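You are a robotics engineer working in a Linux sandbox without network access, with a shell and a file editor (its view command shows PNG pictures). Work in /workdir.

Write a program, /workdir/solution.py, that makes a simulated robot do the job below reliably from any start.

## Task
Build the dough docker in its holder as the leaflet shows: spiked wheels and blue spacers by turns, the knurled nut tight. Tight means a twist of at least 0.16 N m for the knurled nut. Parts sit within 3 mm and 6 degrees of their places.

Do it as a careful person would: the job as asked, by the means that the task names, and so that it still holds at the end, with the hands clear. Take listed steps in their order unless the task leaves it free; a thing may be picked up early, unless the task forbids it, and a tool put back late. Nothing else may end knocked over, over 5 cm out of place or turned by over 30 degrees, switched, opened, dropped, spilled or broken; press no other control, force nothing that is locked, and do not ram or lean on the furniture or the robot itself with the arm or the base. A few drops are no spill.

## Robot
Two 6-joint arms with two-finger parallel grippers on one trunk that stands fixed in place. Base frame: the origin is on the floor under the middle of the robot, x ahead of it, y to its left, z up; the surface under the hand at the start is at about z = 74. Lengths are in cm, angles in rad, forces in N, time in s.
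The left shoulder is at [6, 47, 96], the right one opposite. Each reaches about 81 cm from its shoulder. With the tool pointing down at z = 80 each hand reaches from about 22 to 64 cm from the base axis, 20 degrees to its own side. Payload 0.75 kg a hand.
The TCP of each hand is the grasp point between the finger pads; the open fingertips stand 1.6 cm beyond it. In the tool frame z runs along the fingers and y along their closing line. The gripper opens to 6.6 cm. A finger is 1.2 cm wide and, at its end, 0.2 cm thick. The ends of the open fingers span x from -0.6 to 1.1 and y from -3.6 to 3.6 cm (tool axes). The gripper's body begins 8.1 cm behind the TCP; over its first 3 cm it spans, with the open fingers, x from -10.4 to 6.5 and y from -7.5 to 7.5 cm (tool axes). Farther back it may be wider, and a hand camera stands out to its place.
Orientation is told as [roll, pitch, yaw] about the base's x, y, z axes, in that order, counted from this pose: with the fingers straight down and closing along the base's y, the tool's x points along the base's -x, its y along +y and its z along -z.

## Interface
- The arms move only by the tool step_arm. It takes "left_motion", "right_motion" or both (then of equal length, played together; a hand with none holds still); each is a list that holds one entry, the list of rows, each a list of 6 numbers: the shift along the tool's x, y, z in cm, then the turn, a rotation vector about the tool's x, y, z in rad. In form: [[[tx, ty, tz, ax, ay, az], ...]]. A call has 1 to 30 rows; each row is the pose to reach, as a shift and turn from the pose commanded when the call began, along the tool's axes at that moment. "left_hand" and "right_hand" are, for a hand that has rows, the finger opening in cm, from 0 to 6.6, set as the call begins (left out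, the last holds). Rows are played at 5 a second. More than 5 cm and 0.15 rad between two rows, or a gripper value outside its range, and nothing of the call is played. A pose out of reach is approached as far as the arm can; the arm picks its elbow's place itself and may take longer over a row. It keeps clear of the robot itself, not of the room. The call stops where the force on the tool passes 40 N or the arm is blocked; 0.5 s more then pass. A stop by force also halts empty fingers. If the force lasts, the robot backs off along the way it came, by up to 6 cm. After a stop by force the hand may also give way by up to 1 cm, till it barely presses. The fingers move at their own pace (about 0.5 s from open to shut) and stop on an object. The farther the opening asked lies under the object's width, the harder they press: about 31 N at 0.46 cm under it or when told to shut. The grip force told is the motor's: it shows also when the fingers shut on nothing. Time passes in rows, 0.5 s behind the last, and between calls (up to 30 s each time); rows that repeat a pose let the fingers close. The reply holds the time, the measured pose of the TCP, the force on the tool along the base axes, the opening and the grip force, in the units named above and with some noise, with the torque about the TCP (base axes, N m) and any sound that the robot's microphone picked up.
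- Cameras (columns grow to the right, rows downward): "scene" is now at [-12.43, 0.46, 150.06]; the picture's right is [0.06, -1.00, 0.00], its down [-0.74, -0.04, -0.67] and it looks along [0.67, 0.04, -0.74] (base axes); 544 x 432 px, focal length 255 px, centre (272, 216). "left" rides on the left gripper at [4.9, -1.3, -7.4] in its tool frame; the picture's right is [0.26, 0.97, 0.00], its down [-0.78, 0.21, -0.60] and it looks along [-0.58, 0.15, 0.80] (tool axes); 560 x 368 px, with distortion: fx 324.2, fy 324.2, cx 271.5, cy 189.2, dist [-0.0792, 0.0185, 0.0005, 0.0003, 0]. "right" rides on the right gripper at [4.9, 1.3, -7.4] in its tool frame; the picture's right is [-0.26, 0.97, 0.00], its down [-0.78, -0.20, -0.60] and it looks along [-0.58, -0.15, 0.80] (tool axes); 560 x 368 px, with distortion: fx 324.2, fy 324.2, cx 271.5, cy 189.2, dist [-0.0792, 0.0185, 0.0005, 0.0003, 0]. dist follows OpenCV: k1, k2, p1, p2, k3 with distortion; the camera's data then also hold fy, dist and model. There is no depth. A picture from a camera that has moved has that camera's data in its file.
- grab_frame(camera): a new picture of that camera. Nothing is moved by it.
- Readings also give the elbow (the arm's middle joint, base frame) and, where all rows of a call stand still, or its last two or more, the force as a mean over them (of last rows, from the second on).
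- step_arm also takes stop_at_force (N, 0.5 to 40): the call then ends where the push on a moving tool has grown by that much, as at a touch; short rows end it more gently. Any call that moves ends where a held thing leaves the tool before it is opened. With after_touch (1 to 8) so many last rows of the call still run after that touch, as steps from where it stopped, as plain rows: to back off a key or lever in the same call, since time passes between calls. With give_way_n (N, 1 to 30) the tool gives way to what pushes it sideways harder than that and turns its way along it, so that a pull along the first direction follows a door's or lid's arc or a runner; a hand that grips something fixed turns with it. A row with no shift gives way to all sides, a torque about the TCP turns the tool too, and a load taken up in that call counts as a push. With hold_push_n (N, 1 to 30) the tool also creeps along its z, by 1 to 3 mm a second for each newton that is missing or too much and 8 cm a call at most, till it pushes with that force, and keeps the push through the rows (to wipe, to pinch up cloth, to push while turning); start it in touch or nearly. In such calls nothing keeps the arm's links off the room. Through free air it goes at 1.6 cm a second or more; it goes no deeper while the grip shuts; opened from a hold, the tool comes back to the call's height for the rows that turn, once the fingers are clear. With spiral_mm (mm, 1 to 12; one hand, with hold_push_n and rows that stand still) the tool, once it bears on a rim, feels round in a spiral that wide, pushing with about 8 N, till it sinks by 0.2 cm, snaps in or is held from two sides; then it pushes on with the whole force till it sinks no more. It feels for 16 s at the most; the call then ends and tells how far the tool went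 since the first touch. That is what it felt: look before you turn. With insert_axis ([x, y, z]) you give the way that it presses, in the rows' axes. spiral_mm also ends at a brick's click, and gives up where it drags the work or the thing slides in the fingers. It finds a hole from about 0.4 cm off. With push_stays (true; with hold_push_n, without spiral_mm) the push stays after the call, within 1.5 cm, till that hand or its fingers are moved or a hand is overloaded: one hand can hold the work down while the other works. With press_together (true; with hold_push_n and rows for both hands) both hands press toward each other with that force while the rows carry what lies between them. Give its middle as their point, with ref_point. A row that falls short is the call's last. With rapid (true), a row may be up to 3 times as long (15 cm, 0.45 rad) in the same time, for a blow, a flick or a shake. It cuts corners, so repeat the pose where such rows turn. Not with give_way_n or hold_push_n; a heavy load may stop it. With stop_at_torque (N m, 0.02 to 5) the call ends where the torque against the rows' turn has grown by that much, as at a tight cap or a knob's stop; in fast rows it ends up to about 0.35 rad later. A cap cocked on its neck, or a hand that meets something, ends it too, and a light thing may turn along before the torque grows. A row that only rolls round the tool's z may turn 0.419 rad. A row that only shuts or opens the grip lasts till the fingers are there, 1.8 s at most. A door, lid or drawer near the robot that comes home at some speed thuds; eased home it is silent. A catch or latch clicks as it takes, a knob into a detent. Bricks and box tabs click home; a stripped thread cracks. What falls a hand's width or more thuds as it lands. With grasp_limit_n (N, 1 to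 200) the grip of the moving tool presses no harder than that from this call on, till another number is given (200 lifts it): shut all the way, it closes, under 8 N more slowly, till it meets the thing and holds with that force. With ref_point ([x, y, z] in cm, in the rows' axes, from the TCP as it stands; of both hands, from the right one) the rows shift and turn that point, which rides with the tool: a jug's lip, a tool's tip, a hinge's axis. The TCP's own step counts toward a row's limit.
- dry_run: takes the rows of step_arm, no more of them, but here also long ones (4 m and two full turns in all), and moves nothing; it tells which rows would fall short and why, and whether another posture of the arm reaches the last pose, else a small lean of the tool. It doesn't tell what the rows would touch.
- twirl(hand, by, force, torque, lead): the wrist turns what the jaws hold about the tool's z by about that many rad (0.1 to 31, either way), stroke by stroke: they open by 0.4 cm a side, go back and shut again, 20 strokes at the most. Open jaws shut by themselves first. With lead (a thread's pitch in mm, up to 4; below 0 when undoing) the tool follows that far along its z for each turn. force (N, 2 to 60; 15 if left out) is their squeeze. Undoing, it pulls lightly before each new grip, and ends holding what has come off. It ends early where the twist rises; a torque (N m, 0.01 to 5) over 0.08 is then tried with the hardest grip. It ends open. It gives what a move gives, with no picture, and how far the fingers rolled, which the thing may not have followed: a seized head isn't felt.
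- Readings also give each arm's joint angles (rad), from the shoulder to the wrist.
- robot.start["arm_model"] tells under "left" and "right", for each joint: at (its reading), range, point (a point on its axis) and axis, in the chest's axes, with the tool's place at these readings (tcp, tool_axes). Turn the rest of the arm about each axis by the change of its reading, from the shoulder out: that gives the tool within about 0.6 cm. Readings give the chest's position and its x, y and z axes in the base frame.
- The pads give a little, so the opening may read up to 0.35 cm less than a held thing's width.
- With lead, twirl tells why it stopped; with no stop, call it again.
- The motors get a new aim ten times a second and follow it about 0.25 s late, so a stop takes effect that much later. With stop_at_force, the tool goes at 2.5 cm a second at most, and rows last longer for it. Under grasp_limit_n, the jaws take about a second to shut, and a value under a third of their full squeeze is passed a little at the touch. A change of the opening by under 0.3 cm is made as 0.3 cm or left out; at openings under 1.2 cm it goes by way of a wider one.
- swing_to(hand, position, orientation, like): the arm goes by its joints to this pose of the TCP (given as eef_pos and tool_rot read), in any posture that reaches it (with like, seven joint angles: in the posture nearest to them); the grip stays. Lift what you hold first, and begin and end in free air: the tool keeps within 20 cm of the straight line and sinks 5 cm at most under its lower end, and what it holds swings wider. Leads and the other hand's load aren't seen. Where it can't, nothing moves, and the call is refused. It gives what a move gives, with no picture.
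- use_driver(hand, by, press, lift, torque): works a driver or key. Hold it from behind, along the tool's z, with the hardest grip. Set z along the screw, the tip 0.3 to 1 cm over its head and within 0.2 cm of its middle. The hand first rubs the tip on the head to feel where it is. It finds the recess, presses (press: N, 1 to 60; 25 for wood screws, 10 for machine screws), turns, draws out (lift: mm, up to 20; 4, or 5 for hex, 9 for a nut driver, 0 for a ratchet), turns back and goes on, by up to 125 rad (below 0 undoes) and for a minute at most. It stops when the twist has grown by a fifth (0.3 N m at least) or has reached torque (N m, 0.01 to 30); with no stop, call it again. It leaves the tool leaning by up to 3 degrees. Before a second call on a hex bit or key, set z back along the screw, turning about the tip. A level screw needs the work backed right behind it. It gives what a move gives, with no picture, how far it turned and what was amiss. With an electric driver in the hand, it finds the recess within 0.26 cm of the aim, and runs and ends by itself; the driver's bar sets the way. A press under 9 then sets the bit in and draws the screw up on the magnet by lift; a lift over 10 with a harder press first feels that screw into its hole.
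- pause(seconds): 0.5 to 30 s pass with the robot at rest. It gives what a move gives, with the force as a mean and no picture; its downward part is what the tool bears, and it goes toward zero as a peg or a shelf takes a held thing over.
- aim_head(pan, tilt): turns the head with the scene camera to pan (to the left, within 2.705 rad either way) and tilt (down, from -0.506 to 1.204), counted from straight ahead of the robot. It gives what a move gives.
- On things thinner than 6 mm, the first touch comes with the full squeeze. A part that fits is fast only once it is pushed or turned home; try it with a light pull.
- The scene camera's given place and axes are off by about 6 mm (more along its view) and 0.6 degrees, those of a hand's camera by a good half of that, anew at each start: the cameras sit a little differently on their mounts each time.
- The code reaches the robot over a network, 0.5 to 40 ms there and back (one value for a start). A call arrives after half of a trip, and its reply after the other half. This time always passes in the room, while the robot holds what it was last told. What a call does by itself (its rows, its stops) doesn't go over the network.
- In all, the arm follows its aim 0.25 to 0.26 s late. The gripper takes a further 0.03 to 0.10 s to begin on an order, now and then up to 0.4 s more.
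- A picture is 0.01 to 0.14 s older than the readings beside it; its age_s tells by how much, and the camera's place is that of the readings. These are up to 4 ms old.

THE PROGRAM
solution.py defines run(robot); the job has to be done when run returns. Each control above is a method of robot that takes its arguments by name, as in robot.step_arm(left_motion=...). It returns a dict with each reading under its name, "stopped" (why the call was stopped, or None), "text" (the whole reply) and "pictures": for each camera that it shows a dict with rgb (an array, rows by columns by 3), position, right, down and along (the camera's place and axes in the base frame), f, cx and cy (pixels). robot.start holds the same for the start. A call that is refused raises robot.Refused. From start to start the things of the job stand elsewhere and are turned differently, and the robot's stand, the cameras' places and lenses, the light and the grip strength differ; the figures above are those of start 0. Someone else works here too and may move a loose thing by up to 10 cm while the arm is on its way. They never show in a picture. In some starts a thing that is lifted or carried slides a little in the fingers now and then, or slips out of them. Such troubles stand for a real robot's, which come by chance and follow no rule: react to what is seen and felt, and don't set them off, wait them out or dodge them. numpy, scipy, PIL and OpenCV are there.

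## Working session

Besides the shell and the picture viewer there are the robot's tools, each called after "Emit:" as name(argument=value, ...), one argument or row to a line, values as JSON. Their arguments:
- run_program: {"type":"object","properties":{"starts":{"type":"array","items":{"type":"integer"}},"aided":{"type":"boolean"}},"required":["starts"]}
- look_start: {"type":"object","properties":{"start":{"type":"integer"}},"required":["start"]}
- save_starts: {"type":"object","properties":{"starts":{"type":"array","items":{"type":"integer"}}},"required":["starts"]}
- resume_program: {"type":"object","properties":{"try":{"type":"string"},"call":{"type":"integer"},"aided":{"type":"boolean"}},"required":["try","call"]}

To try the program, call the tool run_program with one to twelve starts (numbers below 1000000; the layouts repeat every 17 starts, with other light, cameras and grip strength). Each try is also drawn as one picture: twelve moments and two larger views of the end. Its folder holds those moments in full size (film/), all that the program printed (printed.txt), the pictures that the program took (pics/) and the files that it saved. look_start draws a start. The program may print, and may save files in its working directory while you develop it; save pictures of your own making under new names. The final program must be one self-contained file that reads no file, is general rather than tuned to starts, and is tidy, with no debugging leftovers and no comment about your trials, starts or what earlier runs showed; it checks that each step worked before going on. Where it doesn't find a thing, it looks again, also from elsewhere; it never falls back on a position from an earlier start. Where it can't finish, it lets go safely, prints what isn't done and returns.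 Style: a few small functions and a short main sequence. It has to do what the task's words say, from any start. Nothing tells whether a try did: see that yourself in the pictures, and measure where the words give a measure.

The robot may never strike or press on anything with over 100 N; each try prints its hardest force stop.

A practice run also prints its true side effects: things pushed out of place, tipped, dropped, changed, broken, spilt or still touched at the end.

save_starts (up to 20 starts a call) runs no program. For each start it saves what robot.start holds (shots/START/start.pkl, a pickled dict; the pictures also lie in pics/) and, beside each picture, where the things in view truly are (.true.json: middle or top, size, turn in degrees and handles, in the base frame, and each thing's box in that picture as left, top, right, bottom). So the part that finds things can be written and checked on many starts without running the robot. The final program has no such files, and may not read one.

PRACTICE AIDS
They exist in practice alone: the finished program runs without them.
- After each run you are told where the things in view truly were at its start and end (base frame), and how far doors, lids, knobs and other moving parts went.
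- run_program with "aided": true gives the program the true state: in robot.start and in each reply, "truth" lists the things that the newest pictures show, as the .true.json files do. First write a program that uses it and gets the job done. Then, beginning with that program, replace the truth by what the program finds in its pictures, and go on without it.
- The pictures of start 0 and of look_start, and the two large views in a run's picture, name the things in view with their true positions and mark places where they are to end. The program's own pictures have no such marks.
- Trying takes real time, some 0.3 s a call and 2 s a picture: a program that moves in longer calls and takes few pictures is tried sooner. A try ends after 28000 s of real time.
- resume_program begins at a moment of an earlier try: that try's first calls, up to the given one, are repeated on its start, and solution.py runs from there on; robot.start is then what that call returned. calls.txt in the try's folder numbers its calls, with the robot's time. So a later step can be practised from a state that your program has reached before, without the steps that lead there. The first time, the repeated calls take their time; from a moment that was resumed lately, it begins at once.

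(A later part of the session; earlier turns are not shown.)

```bash
cd /workdir && cat src/m_nut.py src/n_main.py dev/harness.py tools/build.py; cat dev/all.py; ls tools dev runs
```

```text
# ---------------------------------------------------------------- the nut

NUT_WIDTH, STROKE = 2 * NUT.radius, 2.85
NUT_GRIP = shift(z=2.1)  # the TCP over the nut's foot, with the fingertips clear of the top wheel
TIGHT = 0.19  # N m over the twist of the freely running nut


def seat_nut(bench):
    """Feels the nut onto the tip, where it stays without the hand."""
    arm = fetch(bench, NUT)
    goal = bring_over(bench, arm)
    arm.play([arm.aim] * 3, hold_push_n=8, spiral_mm=4, insert_axis=(-arm.aim[2, :3]).tolist())
    if not 0.25 < goal[2, 3] - arm.pose[2, 3] < 1.1:
        arm.slide(lifted(goal, 3))
        raise Unfinished("the nut did not go onto the tip")
    arm.let_go(wide(NUT_WIDTH))
    arm.slide(lifted(arm.pose, 4))
    bench.built.append(NUT)


def sight_nut(bench, arm, guess, reach):
    fit = bench.look(arm).seek(NUT.solids, shift(*guess), [0.4] * 3 + [0.01, 0.01, 0.1], reach, (16, 10, 6, 3, 2))
    if fit.support < 0.55:
        arm.slide(lifted(arm.pose, 4))
        raise Unfinished("the nut is not to be seen on the axle")
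    return fit.pose[:3, 3]


def grip_nut(bench, arm, nut, roll):
    """Turns the open hand to roll, finds the nut between the fingers and grips it; gives its place."""
    arm.roll(roll, wide(NUT_WIDTH))
    nut = sight_nut(bench, arm, nut, 0.5)
    arm.settle(straight_down(arm, nut + NUT_GRIP[:3, 3], roll), 0.2, 3)
    shut_on(arm, NUT_WIDTH, grasp_limit_n=25)
    return nut


def twist_home(arm, running):
    """Twists the gripped nut slowly till the readings show it tight, or it has turned too far for that."""
    twists = []
    for _ in range(24):
        arm.play([arm.aim @ turn(z=0.025)] * 2)
        twists.append(arm.twist - running)
        if sum(twist > TIGHT for twist in twists) >= 3:
            return True
    return False


def straighten(bench, arm, upright_nut):
    """Moves the nut back to where it was while the frame stood upright, for the twist tilts the frame."""
    nut = upright_nut
    for _ in range(4):
        arm.roll(-STROKE, wide(NUT_WIDTH))
        nut = sight_nut(bench, arm, nut, 1.0)
        back = (upright_nut - nut) * (1, 1, 0)
        if norm(back) < 0.14:
            break
        arm.settle(straight_down(arm, nut + NUT_GRIP[:3, 3], -STROKE), 0.2, 3)
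        shut_on(arm, NUT_WIDTH)
        arm.slide(shift(*1.2 * back) @ arm.pose, free=False, pitch=0.2)
        arm.grip(wide(NUT_WIDTH))


def tighten(bench):
    """Screws the nut down stroke by stroke till it is stopped, then twists it tight."""
    nut = bench.seat[:3, 3] + (0, 0, -0.5)
    option = bench.choose([Option(0, arm, [arm.eased(straight_down(arm, nut + (0, 0, height), roll), nut)
                                           for height in (5, 2) for roll in np.linspace(-2.5, 2.5, 9)], NUT_WIDTH)
                           for arm in bench.arms], [bench.holder])
    if option is None:
        raise Unfinished("no arm can turn the nut")
    arm, runs, places = option.arm, [], []
    bench.travel(arm, option.poses[0], wide(NUT_WIDTH))
    nut = sight_nut(bench, arm, nut, 1.0)
    arm.slide(straight_down(arm, nut + NUT_GRIP[:3, 3], -2.5))
    for stroke in range(14):
        nut = grip_nut(bench, arm, nut, -STROKE)
        places.append(nut)
        if arm.roll(STROKE, stop_at_torque=0.15, **({"hold_push_n": 4} if stroke == 0 else {})):
            runs.append(arm.twist)
        else:
            arm.grip(wide(NUT_WIDTH))
            nut = grip_nut(bench, arm, nut, -1)
            if twist_home(arm, np.median(runs or 0.06)):
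                arm.grip(wide(NUT_WIDTH))
                straighten(bench, arm, np.r_[np.median(places, axis=0)[:2], nut[2]])
                withdraw(arm, NUT_WIDTH)
                return
        arm.grip(wide(NUT_WIDTH))
    withdraw(arm, NUT_WIDTH)
    raise Unfinished("the nut did not get tight")


# ---------------------------------------------------------------- the job

def recover(bench, setbacks):
    """Looks over the bench again; after every second setback a held part is laid down, to be gripped anew."""
    bench.shunned += [arm.joints for arm in bench.arms if arm.miss(arm.rest) > 5]
    if bench.holder:
        bench.note(locate_holder(bench))
        calibrate(bench, bench.free_arms(bench.holder.pose[:3, 3])[0], 1)
        for arm in bench.arms:
            if arm.held and arm.opening > 1.5 * AXLE_WIDTH and setbacks % 2 == 0:
                put_down(bench, arm, arm)
        search(bench)


def attempt(bench, step):
    for setbacks in range(7):
        try:
            if setbacks:
                recover(bench, setbacks)
            step(bench)
            bench.shunned = []
            return
        except (Unfinished, bench.robot.Refused) as trouble:
            print("Setback:", trouble)
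    raise Unfinished


def clear_hands(bench):
    for arm in bench.arms:
        with suppress(Unfinished, bench.robot.Refused):
            if arm.held:
                put_down(bench, arm, arm)
        with suppress(Unfinished, bench.robot.Refused):
            bench.park(arm)


STEPS = [("find the things", survey), ("set the frame in the holder", set_frame),
         *[(f"put on {kind.name} {number // 2 + 1}", thread_part) for number, kind in enumerate(STACK)],
         ("put on the nut", seat_nut), ("tighten the nut", tighten)]


def run(robot):
    bench = Bench(robot)
    for number, (_, step) in enumerate(STEPS):
        try:
            attempt(bench, step)
        except Unfinished:
            print("Not done:", "; ".join(name for name, _ in STEPS[number:]))
            break
    else:
        print("The dough docker is built and its nut is tight.")
    clear_hands(bench)

# ================================================================ development harness
import pickle, io, base64, time, traceback, zlib, sys
np.set_printoptions(precision=2,suppress=True,linewidth=170)
LOG=[]; DEV=dict(n=0,truth=[],clock=0,bench=None)
class Proxy:
    def __init__(s,robot): s.robot=robot; s.start=robot.start; s.Refused=robot.Refused; DEV['truth']=robot.start.get('truth',[])
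    def __getattr__(s,name):
        f=getattr(s.robot,name)
        def call(**k):
            r=f(**k); DEV['n']+=1; DEV['clock']=r.get('clock',DEV['clock']); DEV['reply']=r; DEV['truth']=r.get('truth',DEV['truth'])
            for p in r.get('pictures',{}).values(): p['n']=DEV['n']; p['cam']=k.get('camera')
            LOG.append(('call',DEV['n'],name,k,{a:b for a,b in r.items() if a!='pictures'}))
            if r.get('stopped') or 'out of reach' in r['text'] or 'sound' in r['text'].lower(): say('  !!',name,r.get('stopped'),[l[:160] for l in r['text'].split('\n') if 'reach' in l or 'sound' in l.lower()])
            return r
        return call
import builtins
TRACE=open('trace.txt','w')
def say(*a):
    builtins.print(f"[{DEV['n']} {DEV['clock']:.0f}s]",*a,file=TRACE,flush=True)
def true(name,near=None):
    T=[t for t in DEV['truth'] if name in t['name']]
    if near is not None: T.sort(key=lambda t:norm(np.array(t['centre'][:2])-np.array(near)[:2]))
    return T
def brief(t): return t['name'].split()[-1],t['centre'],t['yaw'],t['tilt']
_fit=View.fit
def fit_logged(s,solids,guess,spread,*a,**k):
    f=_fit(s,solids,guess,spread,*a,**k)
    LOG.append(('fit',s.picture.get('n'),s.picture.get('cam'),s.pose.copy(),zlib.compress(s.hidden.tobytes()),[tuple(x) for x in solids],guess,f.pose,f.support,next(n for n in (sys._getframe(k).f_code.co_name for k in (1,2,3,4,5,6,7)) if n not in ('seek','<listcomp>','<genexpr>','best_of','fit_logged'))))
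    return f
View.fit=fit_logged
_look=Arm.look
def look_logged(s):
    v=_look(s); LOG.append(('look',v.picture['n'],s.side,s.joints.copy(),s.opening,v.pose.copy(),s.pose,{k:x for k,x in v.picture.items() if k!='rgb'},DEV['truth'])); return v
Arm.look=look_logged
def _shared(): return dict(HOLDER=HOLDER,WHEEL=WHEEL,SPACER=SPACER,NUT=NUT,F0=LYING_FRAMES[0],F1=LYING_FRAMES[1],FRAME=FRAME)
def freeze(o):
    if isinstance(o,Proxy): return ('@','robot')
    for k,v in _shared().items():
        if o is v: return ('@',k)
    if isinstance(o,tuple) and hasattr(o,'_fields'): return ('@nt',type(o).__name__,[freeze(x) for x in o])
    if isinstance(o,Arm): return ('@',o.side)
    if isinstance(o,Thing): return ('@nt','Thing',[freeze(o.kind),o.pose])
    if isinstance(o,list): return [freeze(x) for x in o]
    return o
def thaw(o,env):
    if isinstance(o,tuple) and len(o) and isinstance(o[0],str) and o[0]=='@': return env[o[1]]
    if isinstance(o,tuple) and len(o) and isinstance(o[0],str) and o[0]=='@nt': return globals()[o[1]](*[thaw(x,env) for x in o[2]])
    if isinstance(o,list): return [thaw(x,env) for x in o]
    return o
def mark(b,label,**extra):
    fz=lambda d:{k:freeze(v) for k,v in d.items() if k!='reply'}
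    open(f"cp_{DEV['n']}.bin",'wb').write(zlib.compress(pickle.dumps((DEV['n'],fz(b.__dict__),fz(b.left.__dict__),fz(b.right.__dict__),fz(extra)))))
    say('== mark',label)
def restore(robot,blob):
    n,B,L,R,extra=pickle.loads(zlib.decompress(blob)); DEV['n']=n
    b=Bench.__new__(Bench); env=dict(_shared(),robot=robot,left=Arm.__new__(Arm),right=Arm.__new__(Arm))
    for o,d in ((b,B),(env['left'],L),(env['right'],R)): o.__dict__.update({k:thaw(v,env) for k,v in d.items()})
    b.left.errors=b.state[:12]; b.right.errors=b.state[12:24]
    if robot is not None and 'left_eef_pos' in robot.start:
        for a in b.arms: a.read(robot.start)
    DEV.update({k:thaw(v,env) for k,v in extra.items()})
    return b
import functools
def trace(name,after=None,before=None,cls=None):
    f=getattr(cls,name) if cls else globals()[name]
    @functools.wraps(f)
    def g(*a,**k):
        if before: say(name,*before(*a,**k))
        r=f(*a,**k)
        if after:
            try: say(' ',name,*after(r,*a,**k))
            except Exception as e: say(' ',name,'trace error',repr(e))
        return r
    setattr(cls,name,g) if cls else globals().__setitem__(name,g)
def tr(name,near=None):
    T=true(name,near)
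    if near is not None and len(near)>2: T.sort(key=lambda t:norm(np.array(t['centre'])-near))
    return brief(T[0])[1:] if T else None
def force(arm): return DEV['reply'].get(arm.side+'_contact_force')
def hp(b): return b.holder.pose[:2,3],round(np.degrees(heading(b.holder.pose)),1),'true',tr('holder')
def sup(k=1):
    best={}
    for e in LOG[::-1]:
        if e[0]=='look': break
        if e[0]=='fit': best[len(e[5])]=max(best.get(len(e[5]),0),round(float(e[8]),2))
    return best
def lean(p): return round(float(np.arccos(-p[2,2])*np.sign(p[2,0])),2)
def traces():
    trace('calibrate',lambda r,b,a,n:(a.side,*hp(b)))
    trace('locate_holder',lambda r,b:hp(b))
    trace('learn_from_holder',lambda r,b,a,v:(r,sup()),cls=Bench)
    trace('search',lambda r,b:(r,dict(Counter(t.kind.name for t in b.things))))
    trace('measure',lambda r,b,a,t:(a.side,'lean',lean(a.pose),r.kind.name,r.pose[:3,3],'moved',round(norm(r.pose[:2,3]-t.pose[:2,3]),1),'true',tr(r.kind.name,r.pose[:2,3])))
    trace('shut_on',lambda r,a,w,**k:(w,a.opening,DEV['reply'][a.side+'_gripper_force']))
    trace('follow',lambda r,a,*x,**k:(r,a.pose[:3,3],force(a)),cls=Arm) if 0 else 0
    trace('land',lambda r,a,g:(round(r,2),(a.pose-g)[:3,3],force(a)),cls=Arm)
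    trace('put_down',lambda r,b,*a:(b.things[-1].pose[:2,3],))
    trace('plan_pull',lambda r,b,t:(r[0],[(x.kind.name,x.pose[:2,3]) for x in r[2]]))
    trace('pull',lambda r,b,w:hp(b),lambda b,w:(w,*hp(b)))
    trace('hand_over',lambda r,b,g:(lean(b.other(g).pose),apply(b.other(g).pose@b.other(g).held.pose,(9.1,0,-8)),tr('frame')))
    trace('find_tip',lambda r,v,g,h:(r[0],'off',r[0]-g,'score',round(float(r[1]),2)))
    trace('sight_frame',lambda r,b,w:(sup(),step_between(r[1]@shift(z=FOOT),w.pose@r[0]@shift(z=FOOT))*(1,1,1,57.3,57.3,57.3),'in hand',step_between(w.held.pose@PINCH,r[0]@PINCH)*(1,1,1,57.3,57.3,57.3),'seat',r[1][:3,3],tr('frame')))
    trace('is_seated',lambda r,b,a:(r,force(a)))
    trace('straighten',lambda r,b,a,n:(n,tr('nut'),tr('frame')))
    trace('bring_over',lambda r,b,a:(a.side,lean(a.pose),sup(),a.held.pose[:3,3],tr(a.held.kind.name,(a.pose@a.held.pose)[:3,3]),tr('frame')))
    trace('tops_stack',lambda r,b,v,k,h:(r,*(lambda c:(round(float(np.mean(c[...,2]>.4)),2),round(float(np.median(c[2,:,0])-np.median(v.colour[...,0])),2)))(sample(v.colour,v.project(apply(b.seat,[ring(q,h) for q in (.7,1,1.3)])))),tr(k.name,apply(b.seat,(0,0,h-.6)))))
    trace('sight_nut',lambda r,b,a,g,h:(sup(),r,tr('nut'),tr('frame')))
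    trace('twist_home',lambda r,a,run:(r,run,[e[4][a.side+'_torque'][2] for e in LOG[-26:] if e[0]=='call' and len(e[3].get(a.side+'_motion',[[]])[0])==2]))
    trace('roll',lambda r,a,x,*o,**k:(r,a.twist,a.pose[:3,3],force(a)),cls=Arm)
    def marked(name):
        f=globals()[name]
        def g(b,*a): r=f(b,*a); mark(b,name,step=1); return r
        globals()[name]=g
    marked('bring_holder'); marked('hand_over')
    _sink=Arm.sink
    def sink(a,g):
        r=_sink(a,g)
        if sys._getframe(1).f_code.co_name!='land': say('    sink',round(r,2),(a.pose-g)[:3,3],force(a),tr('frame') if a.held and a.held.kind is FRAME else '')
        return r
    Arm.sink=sink
    _pr=print
    def pr(*a,**k):
        if a and a[0]=='Setback:':
            e=a[1]; say('SETBACK',e,'@','>'.join(f.name for f in traceback.extract_tb(e.__traceback__) if f.name!='g')); DEV['setbacks']=DEV.get('setbacks',0)+1
            if DEV['setbacks']>=DEV.get('limit',5): raise KeyError('too many setbacks')
        else: _pr(*a,**k)
    globals()['print']=pr
def steps(b,first=None,last=99):
    for k,(name,step) in list(enumerate(STEPS))[DEV.get('step',0) if first is None else first:last+1]:
        attempt(b,step); mark(b,name,step=k+1)
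    clear_hands(b)
def run(robot):
    traces(); robot=Proxy(robot); t=time.time()
    try:
        b=restore(robot,base64.b64decode(CHECKPOINT)) if CHECKPOINT else Bench(robot)
        DEV['bench']=b; experiment(b)
    except Exception as e: traceback.print_exc(file=TRACE); builtins.print('ERROR',repr(e))
    say('end; real',round(time.time()-t),'cpu',round(time.process_time())); builtins.print('setbacks',DEV.get('setbacks',0))
    pickle.dump(LOG,open('log.pkl','wb'))
import sys,glob,base64
src=''.join(open(f).read() for f in sorted(glob.glob('/workdir/src/[a-y]_*.py')))
if len(sys.argv)>1:
    cp=base64.b64encode(open(sys.argv[2],'rb').read()).decode() if len(sys.argv)>2 else ''
    src+=open('/workdir/dev/harness.py').read()+f'\nCHECKPOINT={cp!r}\n'+open(f'/workdir/dev/{sys.argv[1]}.py').read()
compile(src,'solution.py','exec'); open('/workdir/solution.py','w').write(src); print('built',len(src.split('\n')),'lines')
def experiment(b): steps(b)
dev:
all.py
d1.py
e1.py
e10.py
e11.py
e2.py
e3.py
e4.py
e5.py
e6.py
e7.py
e8.py
e9.py
f1.py
f2.py
f3.py
f4.py
harness.py

runs:
002_start1
003_start1
004_start1
005_start1
006_start1
007_start1
008_start1
009_start2
010_start13
010_start2
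011_start13
011_start2
012_start2
012_start5
012_start9
013_start2
013_start5
013_start7
013_start8
014_start7
015_start7
016_start7
017_start7
018_start7
019_start7
020_start7
021_start7
022_start7
023_start7
024_start7
025_start7
026_start7
027_start7
028_start7
030_start10
030_start6
031_start10
032_start1
032_start10
032_start11
032_start2
033_start2
034_start2
035_start1
035_start11
035_start2
035_start7
036_start2
037_start4
038_start0
038_start10
038_start12
038_start13
038_start14
038_start15
038_start3
038_start4
038_start5
038_start6
038_start8
038_start9

tools:
base0.py
base1.py
build.py
calls.py
dbg.py
kin.py
lib.py
m.py
mock.py
moves.py
p.sh
see.py
see2.py
spir.py
t1.py
t10.py
t11.py
t12.py
t13.py
t14.py
t15.py
t16.py
t17.py
t18.py
t19.py
t2.py
t3.py
t4.py
t5.py
t6.py
t7.py
t8.py
t9.py
tipdata.py
tiplib.py
tips.py
vis0.py
```

```bash
cd /workdir && cat tools/lib.py tools/t19.py tools/p.sh tools/see2.py tools/calls.py; cat tools/mock.py; for r in runs/038_*; do echo == $r; grep -c . $r/trace.txt; grep SETBACK $r/trace.txt | cut -c1-200; tail -1 $r/trace.txt; done
```

```text
import sys,json,glob,pickle,time; sys.path.insert(0,'/workdir/tools')
exec(''.join(open(f).read() for f in sorted(glob.glob('/workdir/src/[a-y]_*.py'))))
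from vis0 import tile
np.set_printoptions(precision=2,suppress=True,linewidth=170)
def load(f):
    pic=json.load(open(f+'.json')); pic['rgb']=cv2.imread(f+'.png')[:,:,::-1].copy(); return View(pic,camera_pose(pic))
def show(v,solids,pose,sc=3,span=2,pad=15,im=None,crop=True):
    if im is None: im=cv2.resize(v.picture['rgb'][:,:,::-1],None,fx=sc,fy=sc,interpolation=cv2.INTER_CUBIC)
    f=v.edges(solids,pose,span)
    if not f: return im
    P,px,n,g=f; u=v.project(P)
    for a,b,k in zip(u,px,g):
        cv2.circle(im,tuple(map(int,np.round(((a+.5)*sc-.5)*16))),12,(0,0,255) if k and norm(a-b)<1.2 else (0,255,255),-1,cv2.LINE_AA,4)
    if not crop: return im
    lo=np.maximum(u.min(0)-pad,0).astype(int)*sc; hi=(u.max(0)+pad).astype(int)*sc
    return im[lo[1]:hi[1],lo[0]:hi[0]]
class Fake:
    def __init__(s,start): s.start=start
def start(s): return pickle.load(open(f'/workdir/shots/{s}/start.pkl','rb'))
def things(s):
    th={}
    for f in glob.glob(f'/workdir/shots/{s}/pics/*.true.json'):
        for t in json.load(open(f))['things']: th[(t['name'],tuple(t['centre']))]=t
    return list(th.values())
import zlib,os
def log(run): return pickle.load(open(f'/workdir/runs/{run}/log.pkl','rb'))
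def looks(run,only=None):
    out={}; L=[e for e in log(run) if e[0]=='look']
    for side in ('left','right'):
        E=[e for e in L if e[2]==side]; F=sorted(glob.glob(f'/workdir/runs/{run}/pics/*_{side}.png'),key=lambda f:int(f.split('/')[-1].split('_')[0]))
        for e,f in zip(E,F[len(F)-len(E):]):
            _,n,side,joints,opening,pose,tcp,pic,truth=e
            if only is not None and n not in only: continue
            v=View(dict(pic,rgb=cv2.imread(f)[:,:,::-1].copy()),pose); v.hide(finger_solids(opening),tcp)
            v.side,v.joints,v.tcp,v.truth,v.opening,v.n,v.file=side,joints,tcp,truth,opening,n,f; out[n]=v
    return dict(sorted(out.items()))
def label(im,s): 
    im=np.ascontiguousarray(im); cv2.putText(im,str(s),(3,13),0,.45,(0,0,0),3); cv2.putText(im,str(s),(3,13),0,.45,(255,255,255),1); return im
def bundle(views,model,m,msig,poses,spread,spans=(10,6,4,3,2,2),extra=None):
    m0=np.array(m,float); m=m0.copy(); N=len(m); X=np.zeros((len(views),6))
    for span in spans:
        obs=[]
        S=model(m); dS=[model(m+1e-3*e) for e in np.eye(N)]
        C=np.vstack([s.corners for s in S]); dC=np.array([np.vstack([s.corners for s in d])-C for d in dS])/1e-3
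        for v,p,x in zip(views,poses,X):
            T=p@moved(x); rows=[]
            for k,s in enumerate(S):
                if s.edge is None: continue
                only=[t if j==k else t._replace(edge=None) for j,t in enumerate(S)]
                f=v.edges(only,T,span)
                if not f: continue
                P,px,n,g=f; P=apply(inverse(T),P[g])
                if not len(P): continue
                # point on segment between two corners
                c=s.corners; off=sum(len(t.corners) for t in S[:k]); loc=apply(inverse(v.pose)@T,c); h=cv2.convexHull((loc[:,:2]/loc[:,2:]*324).astype(np.float32),returnPoints=False)[:,0]; h2=np.roll(h,-1)
                d=c[h2]-c[h]; t=np.clip(((P[:,None]-c[h])*d).sum(2)/((d*d).sum(1)+1e-12),0,1); e=norm(c[h]+t[...,None]*d-P[:,None],axis=2).argmin(1); t=t[np.arange(len(P)),e][:,None]
                rows.append((P,dC[:,off+h[e]]*(1-t)+dC[:,off+h2[e]]*t,px[g],n[g]))
            obs.append((np.vstack([r[0] for r in rows]),np.concatenate([r[1] for r in rows],1),np.vstack([r[2] for r in rows]),np.vstack([r[3] for r in rows])))
        mm=m.copy()
        def res(z):
            r=[]
            for v,p,x,(P,dP,px,n) in zip(views,poses,z[N:].reshape(-1,6),obs):
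                r.append(((v.project(apply(p@moved(x),P+np.tensordot(z[:N]-mm,dP,1)))-px)*n).sum(1))
            return np.concatenate(r)
        z=np.r_[m,X.ravel()]; pr=1/np.r_[msig,np.tile(spread,len(views))]**2; z0=np.r_[m0,X.ravel()*0]
        for it in range(4):
            r=res(z); J=np.array([res(z+1e-5*e)-r for e in np.eye(len(z))])/1e-5; W=J/(1+(r/(span/3))**2)**2
            Cv=inverse(W@J.T+np.diag(pr)); z=z-Cv@(W@r+pr*(z-z0))
        m=z[:N]; X=z[N:].reshape(-1,6); print(span,round(float(np.median(abs(res(z)))),2),m)
    print('sd',np.sqrt(np.diag(Cv))[:N]*.5)
    return m,[p@moved(x) for p,x in zip(poses,X)]
def checkpoint(run,n):
    if 'restore' not in globals():
        h=open('/workdir/dev/harness.py').read(); exec(h.replace('View.fit=fit_logged','').replace('Arm.look=look_logged','').replace('def run(robot)','def run_(robot)').replace('precision=2','precision=3'),globals())
    return restore(None,open(f'/workdir/runs/{run}/cp_{n}.bin','rb').read())
exec(open('/workdir/tools/lib.py').read())
r=sys.argv[1]; ns=[int(x) for x in sys.argv[2].split(',')]
for e in log(r):
    if e[0]=='fit' and e[9]=='learn_from_holder' and e[1] in ns:
        v=looks(r,[e[1]])[e[1]]; f=v.fit([Solid(*s) for s in e[5]],e[6],[3]*3+[.1]*3,(4,3,2))
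        print(e[1],round(e[8],2),step_between(np.eye(4),e[7]),np.sqrt(np.diag(f.covariance))*(1,1,1,57,57,57),[ (t['centre'],t['yaw']) for t in v.truth if 'holder' in t['name']], e[7][:3,2])
#!/bin/bash
# p.sh run [width] : the trace without tracebacks
f=/workdir/runs/$1/trace.txt; [ -f $f ] || f=/workdir/runs/$1/printed.txt
grep "^\[" $f | cut -c1-${2:-200}
# see2.py run n1,n2,.. callers scale cols [x0 y0 x1 y1]
import sys
exec(open('/workdir/tools/lib.py').read())
run=sys.argv[1]; ns=[int(x) for x in sys.argv[2].split(',')]; who=sys.argv[3].split(',') if sys.argv[3] else None; sc=float(sys.argv[4]); cols=int(sys.argv[5]); box=[int(int(x)*sc) for x in sys.argv[6:10]]
L=log(run); V=looks(run,ns); ims=[]
for n,v in V.items():
    im=cv2.resize(v.picture['rgb'][:,:,::-1],None,fx=sc,fy=sc,interpolation=cv2.INTER_CUBIC); best={}
    for e in L:
        if e[0]=='fit' and e[1]==n and (who is None or e[9] in who):
            key=(e[9],len(e[5]),tuple(np.round(e[7][:2,3]/6)) if e[9]=='note' else 0)
            if key not in best or e[8]>=best[key][8]: best[key]=e
    txt=[]
    for key,e in best.items():
        v.pose=e[3]; v.hidden=np.frombuffer(zlib.decompress(e[4]),np.uint8).reshape(v.hidden.shape)
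        if key[0]!='note' or e[8]>.3: show(v,[Solid(*s) for s in e[5]],e[7],sc,im=im,crop=False)
        if key[0]!='note': txt.append(f'{key[0][:9]} {e[8]:.2f}')
    if box: im=im[box[1]:box[3],box[0]:box[2]]
    ims.append(label(im[::-1,::-1],f'{n} {v.side} '+' '.join(txt)))
cv2.imwrite('/workdir/v/a.png',tile(ims,cols))
exec(open('/workdir/tools/lib.py').read())
r,a,b=sys.argv[1],int(sys.argv[2]),int(sys.argv[3])
for e in log(r):
    if e[0]=='call' and a<=e[1]<=b:
        k,q=e[3],e[4]
        side='left' if 'left_motion' in k or k.get('camera')=='left' or k.get('hand')=='left' else 'right'
        rows=k.get(side+'_motion')
        print(e[1],e[2],side,round(q.get('clock',0),1),{x:y for x,y in k.items() if 'motion' not in x and x!='insert_axis'},(len(rows[0]),np.array(rows[0][-1])) if rows else '')
        if rows or e[2]!='grab_frame': print('      ',q[side+'_eef_pos'],q[side+'_joint angles'],q[side+'_contact_force'],q[side+'_torque'],q[side+'_opening'],(q.get('stopped') or '')[:80])
import sys,traceback
exec(open('/workdir/tools/lib.py').read())
np.set_printoptions(precision=1,suppress=True)
LEAF={0:(76.3,11),1:(57.3,8),2:(54.7,4),3:(66.5,-7),4:(73.7,8),5:(54.2,-7),6:(72.2,-10),7:(61.7,0),8:(50,-1),9:(68.2,3),10:(58,-12),11:(66,5),12:(64.7,0),13:(51.5,11),14:(58.2,-5),15:(66.5,-12),16:(68,-10)}
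EXTRA={2:[(SPACER,(28.5,18)),(SPACER,(26.4,10.2)),(SPACER,(24.6,-.4)),(SPACER,(23.5,4.6)),(NUT,(18.8,-4.6))],8:[(SPACER,p) for p in ((34.1,-14),(30.1,-8.5),(31.6,-1.2),(25.3,-10.6))]+[(NUT,(21.6,-30.7))],5:[(SPACER,(21.2,7.3))],6:[(SPACER,(47.8,-1.7))],13:[(NUT,(18.6,-7))]}
class World:
    class Refused(Exception): pass
    def __init__(s,n,seed=0):
        s.start=start(n); s.rng=rng=np.random.default_rng(seed*100+n); s.things=[]; s.t=0; s.calls=0; s.pics=0; s.on=[]; s.turned=0; s.notes=[]
        s.leaf=Obstacle(shift(LEAF[n][0]+10,LEAF[n][1]),(10,21),0,100)
        for t in things(n):
            c=np.r_[t['centre'][:2],TABLE]; y=np.radians(t['yaw']); k=t['name'].split()[-1]
            if k=='holder': s.holder=Thing(HOLDER,upright(c,y))
            elif k=='frame': s.things.append(Thing(LYING_FRAMES[int(rng.integers(2)) if seed else 0],upright(c,y)))
            elif k!='leaflet': s.things.append(Thing(dict(wheel=WHEEL,spacer=SPACER,nut=NUT)[k],upright(c,y)))
        for k,p in EXTRA.get(n,[]):
            t=Thing(k,upright((*p,TABLE)))
            if not overlaps(t,s.things): s.things.append(t)
        def okay(t): 
            rest=[o for o in s.things+[s.holder] if o is not t]; P=apply(t.pose,np.vstack([q.corners for q in t.kind.solids]))
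            return not overlaps(t,rest,1.5) and not any(overlaps(o,[t],1.5) for o in rest) and P[:,0].min()>18.5 and gap(s.leaf,P).min()>1 and abs(P[:,1]).max()<52
        for kind,cnt in ((SPACER,4),(NUT,1)):
            while sum(t.kind is kind for t in s.things)<cnt:
                t=Thing(kind,upright((s.holder.pose[0,3]-rng.uniform(10,22),s.holder.pose[1,3]+rng.uniform(-18,12),TABLE)))
                if okay(t): s.things.append(t)
        if seed:
            for t in [s.holder]+list(rng.choice(s.things,2)):
                old=t.pose
                for _ in range(200):
                    t.pose=shift(*rng.uniform(-7,7,2))@old@turn(z=rng.normal(0,.15))
                    if okay(t): break
                else: t.pose=old
        s.state={k:v for k,v in s.start.items() if k!='pictures'}; s.cmd={}; s.at={}; s.held={'left':None,'right':None}
        s.arm={a:Arm(s,a,np.zeros(12)) for a in ('left','right')}
        for a in s.arm: s.cmd[a]=s.arm[a].aim; s.at[a]=s.cmd[a]; s.state[a+'_torque']=[0,0,0]
    def reply(s,**k):
        for a,p in s.at.items():
            s.state[a+'_eef_pos']=p[:3,3]; s.state[a+'_tool_rot']=Rotation.from_matrix((p@turn(y=np.pi))[:3,:3]).as_euler('xyz')
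        s.calls+=1; return dict(s.state,**dict(dict(stopped=None,text=''),**k))
    def aim_head(s,**k): return s.reply()
    def hand(s,a,o):
        p=s.at[a]; pad=apply(p,(.3,0,.8)); h=s.held[a]
        if o>0:
            s.state[a+'_opening']=o; s.held[a]=None
            if h and h[0] is not s.holder and not s.held['left' if a=='right' else 'right']:
                t=h[0]; seat=s.holder.pose@SEAT
                if norm(t.pose[:2,3]-seat[:2,3])<.5:
                    if t not in s.on: s.on.append(t)
                    if t in s.things: s.things.remove(t)
                elif t.kind.radius: assert t.pose[2,3]<TABLE+.5,'dropped'; s.notes.append('moved '+t.kind.name)
                else:
                    s.notes.append('frame put down'); t.kind=max(LYING_FRAMES,key=lambda K:(t.pose@inverse(K.lying))[2,2]); t.pose=t.pose@inverse(t.kind.lying)
        elif not h:
            s.state[a+'_opening']=0
            for t in s.things+[s.holder]+[x for x in s.on if x.kind is NUT]:
                if t.kind is HOLDER: c=[(apply(t.pose@SOCKET,(0,0,1.8)),3.6)]
                elif t.kind.radius: c=[(apply(t.pose,(0,0,.7)),2*t.kind.radius)]
                else:
                    F=t.pose if t.kind is FRAME else t.pose@t.kind.lying; c=[(apply(F,(9.9,0,HANDLE_Z)),2.6),(apply(F,(0,0,-2.5)),1.)]
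                for q,w in c:
                    if norm(q-pad)<1.1:
                        if t.kind.lying is not None: t.pose=t.pose@t.kind.lying; t.kind=FRAME
                        s.held[a]=(t,inverse(p)@t.pose); s.state[a+'_opening']=w-.12
    def step_arm(s,**k):
        a='left' if 'left_motion' in k else 'right'; rows=k[a+'_motion'][0]; base=s.cmd[a]; arm=s.arm[a]; assert 1<=len(rows)<=30
        if a+'_hand' in k: assert 0<=k[a+'_hand']<=6.6; s.hand(a,k[a+'_hand'])
        s.t+=len(rows)/5+.5; out={}
        if 'spiral_mm' in k:
            t=s.held[a][0]; rows=[step_between(base,lifted(base,(s.holder.pose@SEAT)[2,3]-.55-t.pose[2,3]))]; out=dict(stopped='measured one'); base=s.cmd[a]=s.at[a]
        for r in rows:
            p=base@moved(r); d=step_between(s.cmd[a],p); roll=norm(d[:5])<1e-6
            if norm(d[:3])>5 or norm(d[3:])>(.419 if roll else .15): raise s.Refused(f'row too long {d}')
            if not arm.reaches(p,-.02): s.notes.append('REACH '+caller()); s.cmd[a]=s.at[a]; return s.reply(text='out of reach')
            h=s.held[a]; s.cmd[a]=p; q=arm.backward(p); fr=arm.friction(q)*('spiral_mm' not in k); arm.joints=np.clip(arm.joints,q-fr,q+fr); p=s.at[a]=arm.forward(arm.joints); arm.opening=s.state[a+'_opening']
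            if h and h[0] is s.holder:
                way=(p@h[1]@SOCKET-s.holder.pose@SOCKET)[:3,3]*(1,1,0); way=way*max(0,1-2/(norm(way)+1e-9)); s.holder.pose=trail(s.holder.pose,way,20)[-1].pose
                s.pulled=getattr(s,'pulled',0)+norm(way)
                for t in s.things:
                    if overlaps(t,[s.holder],-.1): s.notes.append('PUSHED '+t.kind.name)
            elif h and h[0] in s.on:
                s.turned+=d[5]; s.state[a+'_torque']=[0,0,.3 if s.turned>38 else .05]
                if s.turned>38 and 'stop_at_torque' in k: s.cmd[a]=p; return s.reply(stopped='torque; measured one')
            elif h: h[0].pose=p@h[1]
            B=arm.balls(arm.joints); held=[x[0] for x in s.held.values() if x]; pad=apply(p,(0,0,1))
            O=[('leaf',s.leaf),('slab',ROBOT_BASE),('table',Obstacle(np.eye(4),(200,200),0,TABLE-.3))]+[('holder',o) for o in footprint(s.holder)[2*int(norm(pad-apply(s.holder.pose@SOCKET,(0,0,2)))<5):]]+[(t.kind.name,o) for t in s.things if t not in held and norm(t.pose[:3,3]-pad)>(3 if t.kind.radius else 10) for o in footprint(t)]
            if s.on: O+=[('axle',Obstacle(s.holder.pose@SOCKET,(0,0),.4,91.2))]*int(norm(pad-(s.holder.pose@SEAT)[:3,3])>6)
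            for name,o in O:
                b_=gap(o,B[:,:3])+(.25*(B[:,2]-TABLE) if name=='leaf' else 0); u=B[:,2]-o.top; g=(np.hypot(np.maximum(b_,0),np.maximum(u,0))+np.minimum(np.maximum(b_,u),0)-B[:,3]).min()
                if g<-.2: s.notes.append(f'HIT {name} {caller()}')
            oa=s.arm['left' if a=='right' else 'right']; C=oa.balls(oa.joints)
            if (norm(B[:,None,:3]-C[:,:3],axis=2)-C[:,3]-B[:,None,3]).min()<0: s.notes.append('HIT arm '+caller())
        return s.reply(**out)
def caller(): return '>'.join(f.name for f in traceback.extract_stack() if f.name not in ('<module>','caller','step_arm','play','follow','attempt','run','one','<listcomp>'))
class Oracle:
    def __init__(s,w,pose): s.w,s.pose=w,pose; w.pics+=1
    def hide(s,*a): pass
    def sees(s,p):
        q=apply(inverse(s.pose),p); return q[2]>0 and abs(q[0]/q[2])<.85 and abs(q[1]/q[2])<.57
    def seek(s,solids,guess,*a):
        c=[t for t in s.w.things+s.w.on+[s.w.holder] if t.kind.solids is solids]; t=min(c,key=lambda t:norm(t.pose[:3,3]-guess[:3,3]))
        p=t.pose
        if t.kind is FRAME and t in s.w.on: p=s.w.holder.pose@SEAT
        if t.kind is NUT and t in s.w.on: p=shift(*t.pose[:3,3])
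        return Fit(p,float(norm(p[:3,3]-guess[:3,3])<2 and s.sees(apply(p,(0,0,-12) if t.kind is FRAME else (-7.5,0,2) if t.kind is HOLDER else (0,0,0)))),None)
Arm.look=lambda s:Oracle(s.robot,s.camera(s.joints,s.errors))
Bench.learn_mount=lambda s,a:True
def head_view(b):
    for a in b.arms: b.park(a)
    return Oracle(b.robot,camera_pose(b.robot.start['pictures']['scene']))
def find_leaflet(b,v): b.room=np.clip(gap(b.robot.leaf,GRID),-50,50); b.bare[:]=(GRID[...,0]>20)&(abs(GRID[...,1])<56)
Bench.find_holder=lambda s,v,sp:Fit(s.robot.holder.pose,1.,None)
def lfh(s,a,v): s.holder=Thing(HOLDER,s.robot.holder.pose); return True
Bench.learn_from_holder=lfh
def note(s,v): s.things=[Thing(t.kind,t.pose) for t in s.robot.things if t.kind is not FRAME and not any(h and h[0] is t for h in s.robot.held.values())]
def note2(s,v): note(s,v); s.seen|=norm(GRID-v.pose[:2,3],axis=2)<25
Bench.note=note2
def find_tip(views,guess,reach):
    w=views[0].w; tip=(w.holder.pose@SEAT if w.on else [t for t in w.things if t.kind is FRAME][0].pose)[:3,3]; return tip,float(all(v.sees(tip) for v in views))
tops_stack=lambda b,v,k,h:v.sees(apply(b.seat,(0,0,h)))
def sight_frame(b,a):
    v=a.look(); w=b.robot; seat=w.holder.pose@SEAT
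    if not v.sees(apply(seat,(0,0,-14.6))): raise Unfinished('socket not in view')
    return inverse(a.pose)@w.held[a.side][0].pose,seat
_U=Unfinished.__init__
def one(n,seed):
    w=World(n,seed); h0=w.holder.pose; t=time.time(); run(w)
    print(f'== {n}/{seed} on {len(w.on)} t {w.t:.0f} calls {w.calls} pics {w.pics} cpu {time.time()-t:.0f} pulled {getattr(w,"pulled",0):.0f} socket {(h0@SOCKET)[:2,3]}->{(w.holder.pose@SOCKET)[:2,3]} yaw {np.degrees(heading(h0)):.0f}->{np.degrees(heading(w.holder.pose)):.0f}',dict(Counter(w.notes)),flush=True)
if __name__=='__main__':
    for a in sys.argv[1:]:
        n,_,seed=a.partition('/'); one(int(n),int(seed or 0))
== runs/038_start0
== runs/038_start10
== runs/038_start12
== runs/038_start13
== runs/038_start14
== runs/038_start15
== runs/038_start3
== runs/038_start4
== runs/038_start5
== runs/038_start6
== runs/038_start8
== runs/038_start9grep: runs/038_start0/trace.txt: No such file or directory
grep: runs/038_start0/trace.txt: No such file or directory
tail: cannot open 'runs/038_start0/trace.txt' for reading: No such file or directory
grep: runs/038_start10/trace.txt: No such file or directory
grep: runs/038_start10/trace.txt: No such file or directory
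tail: cannot open 'runs/038_start10/trace.txt' for reading: No such file or directory
grep: runs/038_start12/trace.txt: No such file or directory
grep: runs/038_start12/trace.txt: No such file or directory
tail: cannot open 'runs/038_start12/trace.txt' for reading: No such file or directory
grep: runs/038_start13/trace.txt: No such file or directory
grep: runs/038_start13/trace.txt: No such file or directory
tail: cannot open 'runs/038_start13/trace.txt' for reading: No such file or directory
grep: runs/038_start14/trace.txt: No such file or directory
grep: runs/038_start14/trace.txt: No such file or directory
tail: cannot open 'runs/038_start14/trace.txt' for reading: No such file or directory
grep: runs/038_start15/trace.txt: No such file or directory
grep: runs/038_start15/trace.txt: No such file or directory
tail: cannot open 'runs/038_start15/trace.txt' for reading: No such file or directory
grep: runs/038_start3/trace.txt: No such file or directory
grep: runs/038_start3/trace.txt: No such file or directory
tail: cannot open 'runs/038_start3/trace.txt' for reading: No such file or directory
grep: runs/038_start4/trace.txt: No such file or directory
grep: runs/038_start4/trace.txt: No such file or directory
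tail: cannot open 'runs/038_start4/trace.txt' for reading: No such file or directory
grep: runs/038_start5/trace.txt: No such file or directory
grep: runs/038_start5/trace.txt: No such file or directory
tail: cannot open 'runs/038_start5/trace.txt' for reading: No such file or directory
grep: runs/038_start6/trace.txt: No such file or directory
grep: runs/038_start6/trace.txt: No such file or directory
tail: cannot open 'runs/038_start6/trace.txt' for reading: No such file or directory
grep: runs/038_start8/trace.txt: No such file or directory
grep: runs/038_start8/trace.txt: No such file or directory
tail: cannot open 'runs/038_start8/trace.txt' for reading: No such file or directory
grep: runs/038_start9/trace.txt: No such file or directory
grep: runs/038_start9/trace.txt: No such file or directory
tail: cannot open 'runs/038_start9/trace.txt' for reading: No such file or directory
```

```bash
cd /workdir && for r in runs/038_*; do echo == $r; tools/p.sh $(basename $r) 220 | grep -E "SETBACK|end;"; done; ls runs/038_start8; tools/p.sh 038_start8 200 | head -60
```

```text
== runs/038_start0
[294 455s] SETBACK the nut did not go onto the tip @ attempt>seat_nut
[308 496s] SETBACK the nut did not go onto the tip @ attempt>seat_nut
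[468 745s] end; real 2094 cpu 56
== runs/038_start10
[74 157s] SETBACK the holder is not where it was @ attempt>set_frame>bring_holder>pull
[210 374s] SETBACK the spacer did not slide onto the axle @ attempt>thread_part
[356 603s] SETBACK the nut did not go onto the tip @ attempt>seat_nut
[367 628s] SETBACK the axle's tip is not where it should be @ attempt>seat_nut>bring_over>sight_tip
[402 701s] SETBACK the fingers did not get hold @ attempt>tighten>grip_nut>shut_on
[402 701s] end; real 1380 cpu 71
== runs/038_start12
[253 431s] SETBACK the spacer is not where it was @ attempt>thread_part>fetch>move_part>pick>measure
[260 452s] SETBACK found no way to grip the next thing @ attempt>thread_part>fetch>pick
[325 565s] SETBACK the nut did not go onto the tip @ attempt>seat_nut
[339 610s] SETBACK the nut did not go onto the tip @ attempt>seat_nut
[492 854s] end; real 2067 cpu 65
== runs/038_start13
[266 441s] SETBACK the spacer is not to be seen in the hand @ attempt>thread_part>bring_over
[275 464s] SETBACK the spacer is not to be seen in the hand @ attempt>thread_part>bring_over
[287 493s] SETBACK the spacer is not where it was @ attempt>thread_part>fetch>pick>measure
[302 518s] SETBACK something slipped out of the right hand @ attempt>thread_part>bring_over>sight_tip>travel>follow>play
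[309 533s] SETBACK the spacer is not where it was @ attempt>thread_part>fetch>pick>measure
[309 533s] end; real 984 cpu 62
== runs/038_start14
[135 255s] SETBACK the axle's tip is not where it should be @ attempt>thread_part>bring_over>sight_tip
[194 354s] SETBACK the wheel did not slide onto the axle @ attempt>thread_part
[291 499s] SETBACK the axle's tip is not where it should be @ attempt>thread_part>bring_over>sight_tip
[321 550s] SETBACK the axle's tip is not where it should be @ attempt>thread_part>bring_over>sight_tip
[385 666s] SETBACK the nut is not to be seen on the axle @ attempt>tighten>grip_nut>sight_nut
[385 666s] end; real 1295 cpu 64
== runs/038_start15
[34 74s] SETBACK something slipped out of the right hand @ attempt>set_frame>bring_holder>move_part>put_down>travel>follow>play
[312 549s] SETBACK the spacer is not where it was @ attempt>thread_part>fetch>pick>measure
[422 759s] SETBACK found no way to grip the next thing @ attempt>thread_part>fetch>move_part>pick
[542 1008s] SETBACK found no way to grip the next thing @ attempt>thread_part>fetch>move_part>pick
[578 1098s] SETBACK the spacer is not where it was @ attempt>thread_part>fetch>pick>measure
[578 1098s] end; real 1699 cpu 99
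== runs/038_start3
[163 316s] SETBACK something slipped out of the left hand @ attempt>thread_part>bring_over>sight_tip>travel>follow>play
[419 702s] end; real 1593 cpu 63
== runs/038_start4
[193 337s] SETBACK the fingers did not get hold @ attempt>thread_part>fetch>pick>take>shut_on
[355 583s] SETBACK the nut did not go onto the tip @ attempt>seat_nut
[369 618s] SETBACK the nut did not go onto the tip @ attempt>seat_nut
[394 674s] SETBACK the nut did not go onto the tip @ attempt>seat_nut
[420 720s] SETBACK the fingers did not get hold @ attempt>tighten>grip_nut>shut_on
[420 720s] end; real 1606 cpu 69
== runs/038_start5
[24 68s] SETBACK the holder is not where it was @ attempt>set_frame>bring_holder>pull
[306 508s] SETBACK the axle's tip is not where it should be @ attempt>seat_nut>bring_over>sight_tip
[334 563s] SETBACK the nut is not to be seen on the axle @ attempt>tighten>grip_nut>sight_nut
[387 662s] SETBACK the nut is not to be seen on the axle @ attempt>tighten>grip_nut>sight_nut
[395 682s] SETBACK the nut is not to be seen on the axle @ attempt>tighten>sight_nut
[395 682s] end; real 1485 cpu 82
== runs/038_start6
[312 537s] SETBACK the spacer did not slide onto the axle @ attempt>thread_part
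[439 767s] end; real 1684 cpu 76
== runs/038_start8
[173 329s] SETBACK the wheel is not where it was @ attempt>thread_part>fetch>pick>measure
[288 489s] SETBACK the axle's tip is not where it should be @ attempt>thread_part>bring_over>sight_tip
[341 575s] SETBACK the axle's tip is not where it should be @ attempt>thread_part>bring_over>sight_tip
[372 630s] SETBACK the axle's tip is not where it should be @ attempt>seat_nut>bring_over>sight_tip
[386 676s] SETBACK the nut did not go onto the tip @ attempt>seat_nut
[386 676s] end; real 1324 cpu 76
== runs/038_start9
[56 136s] SETBACK the axle's tip is not where it should be @ attempt>set_frame>hand_over>sight_tip
[69 168s] SETBACK the axle's tip is not where it should be @ attempt>set_frame>hand_over>sight_tip
[93 214s] SETBACK the axle's tip is not where it should be @ attempt>set_frame>hand_over>sight_tip
[117 264s] SETBACK the frame is not to be seen over the holder @ attempt>set_frame>insert>sight_frame
[124 285s] SETBACK the frame is not to be seen over the holder @ attempt>set_frame>insert>sight_frame
[124 285s] end; real 562 cpu 41
calls.txt
cp_109.bin
cp_128.bin
cp_149.bin
cp_171.bin
cp_206.bin
cp_231.bin
cp_252.bin
cp_277.bin
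cp_29.bin
cp_307.bin
cp_329.bin
cp_360.bin
cp_88.bin
film
film.png
log.pkl
pics
printed.txt
solution.py
[6 5s]   locate_holder [43.07 -9.61] -93.0 true ([42.4, -10.3, 79.4], -93.0, 0)
[8 13s]   learn_from_holder False {4: 0.72}
[10 15s]   learn_from_holder True {4: 0.74}
[13 26s]   learn_from_holder True {4: 0.89}
[15 29s]   learn_from_holder True {4: 0.77}
[15 29s]   calibrate left [ 42.57 -10.92] -93.9 true ([42.4, -10.3, 79.4], -93.0, 0)
[18 38s]   learn_from_holder True {4: 0.86}
[20 44s]   learn_from_holder False {4: 0.92}
[23 53s]   learn_from_holder True {4: 0.83}
[25 56s]   learn_from_holder False {4: 0.73}
[27 62s]   locate_holder [43.09 -9.59] -93.0 true ([42.4, -10.3, 79.4], -93.0, 0)
[29 67s]   learn_from_holder True {4: 0.87}
[29 67s]   calibrate right [ 43.08 -11.2 ] -94.1 true ([42.4, -10.3, 79.4], -93.0, 0)
[29 67s]   search True {'wheel': 5, 'spacer': 4, 'frame': 1, 'nut': 1}
[29 67s] == mark find the things
[29 67s]   plan_pull [-2. 10.  0.] [('wheel', array([45.28, 10.13])), ('wheel', array([36.51, 14.56]))]
[32 82s]   measure left lean 0.01 wheel [36.35 13.06 73.93] moved 1.5 true ([35.9, 13.7, 74.7], -57.0, 0)
[35 86s]   land -0.06 [ 0.11  0.08 -0.06] [-0.7, 1.4, 3.6]
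[36 87s]   shut_on 5.6 5.33 33.4
[40 94s]   land -0.08 [ 0.11 -0.11 -0.08] [-1.7, 1.3, 1.3]
[42 96s]   put_down [33.12 15.88]
[42 96s]   plan_pull [-2. 10.  0.] [('wheel', array([45.3 ,  9.96]))]
[44 104s]   measure left lean -0.01 wheel [45.32 10.05 73.89] moved 0.1 true ([44.9, 10.7, 74.7], 174.0, 0)
[48 109s]   land 0.0 [-0.03 -0.03  0.  ] [-2.3, 3.0, 0.3]
[49 110s]   shut_on 5.6 5.27 32.6
[54 118s]   land -0.23 [-0.24 -0.16 -0.23] [-4.4, 2.1, 0.5]
[56 121s]   put_down [53.76 27.82]
[56 121s]   plan_pull [-2. 10.  0.] []
[56 121s] pull [-1.  5.  0.] [ 43.08 -11.2 ] -94.1 true ([42.4, -10.3, 79.4], -93.0, 0)
[62 139s]   land -0.13 [-0.21 -0.26 -0.13] [-3.3, -4.7, 3.1]
[63 141s]   shut_on 3.6 3.5 32.8
[71 157s]   learn_from_holder False {4: 0.91}
[73 160s]   learn_from_holder True {4: 0.88}
[73 160s]   calibrate right [42.52 -6.5 ] -90.7 true ([42.2, -5.8, 79.4], -90.0, 0)
[73 160s]   pull [42.52 -6.5 ] -90.7 true ([42.2, -5.8, 79.4], -90.0, 0)
[73 160s]   plan_pull [-2.  6.  0.] []
[73 160s] pull [-2.  6.  0.] [42.52 -6.5 ] -90.7 true ([42.2, -5.8, 79.4], -90.0, 0)
[79 182s]   land -0.02 [ 0.05  0.09 -0.02] [-2.2, 5.1, 1.6]
[80 184s]   shut_on 3.6 3.47 33.1
[88 196s]   learn_from_holder True {4: 0.72}
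[88 196s]   calibrate left [40.99  0.33] -91.5 true ([40.5, 1.0, 79.4], -91.0, 0)
[88 196s]   pull [40.99  0.33] -91.5 true ([40.5, 1.0, 79.4], -91.0, 0)
[88 196s] == mark bring_holder
[91 205s]   measure right lean 0.0 frame [ 40.47 -38.09  74.55] moved 0.0 true ([41.4, -38.5, 75.3], -71.0, 88)
[94 210s]   land 0.03 [0.11 0.1  0.03] [-0.7, -0.1, 1.0]
[95 212s]   shut_on 2.6 2.51 33.2
[101 225s]   find_tip [40.43  9.84 96.17] off [-0.24  0.64 -0.94] score 0.62
[105 230s]   land -0.11 [ 0.11 -0.01 -0.11] [0.4, -0.3, 1.1]
[106 232s]   shut_on 1.0 0.9 32.9
[109 236s]   hand_over 0.23 [31.65  7.11 88.27] ([31.5, 7.3, 88.0], -163.0, 2)
[109 236s] == mark hand_over
[113 250s]   sight_frame {4: 0.81, 8: 0.84} [-3.72 -3.16  9.6   0.43  1.68  0.7 ] in hand [ 0.03  0.16 -0.14  0.78  1.08  0.36] seat [41.13  8.21 91.52] ([37.5, 3.3, 92.8], -90.0, 1)
[115 253s]   sight_frame {4: 0.85, 8: 0.86} [-2.87  0.2   5.5  -0.1  -0.    0.18] in hand [ 0.03  0.19 -0.06  0.58  1.24  0.45] seat [41.11  8.17 91.18] ([40.9, 2.5, 88.7], -91.0, 1)
[122 263s]   sight_frame {4: 0.87, 8: 0.74} [ 0.03  0.02  0.09  0.21 -0.67 -0.52] in hand [ 0.03  0.16 -0.12  1.01  0.91 -0.15] seat [41.03  8.02 91.12] ([40.4, -0.3, 83.3], -92.0, 1)
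[122 263s]   is_seated True None
[128 271s]   find_tip [41.05  8.06 91.24] off [-0.14  0.23  0.04] score 0.56
[128 271s] == mark set the frame in the holder
[130 275s]   measure left lean 0.45 wheel [53.66 27.64 73.91] moved 0.2 true ([53.1, 28.3, 74.7], -179.0, 0)
[133 278s]   land -0.03 [-0.13  0.03 -0.03] [-2.9, 0.6, 0.6]
[134 280s]   shut_on 5.6 5.36 32.6
```

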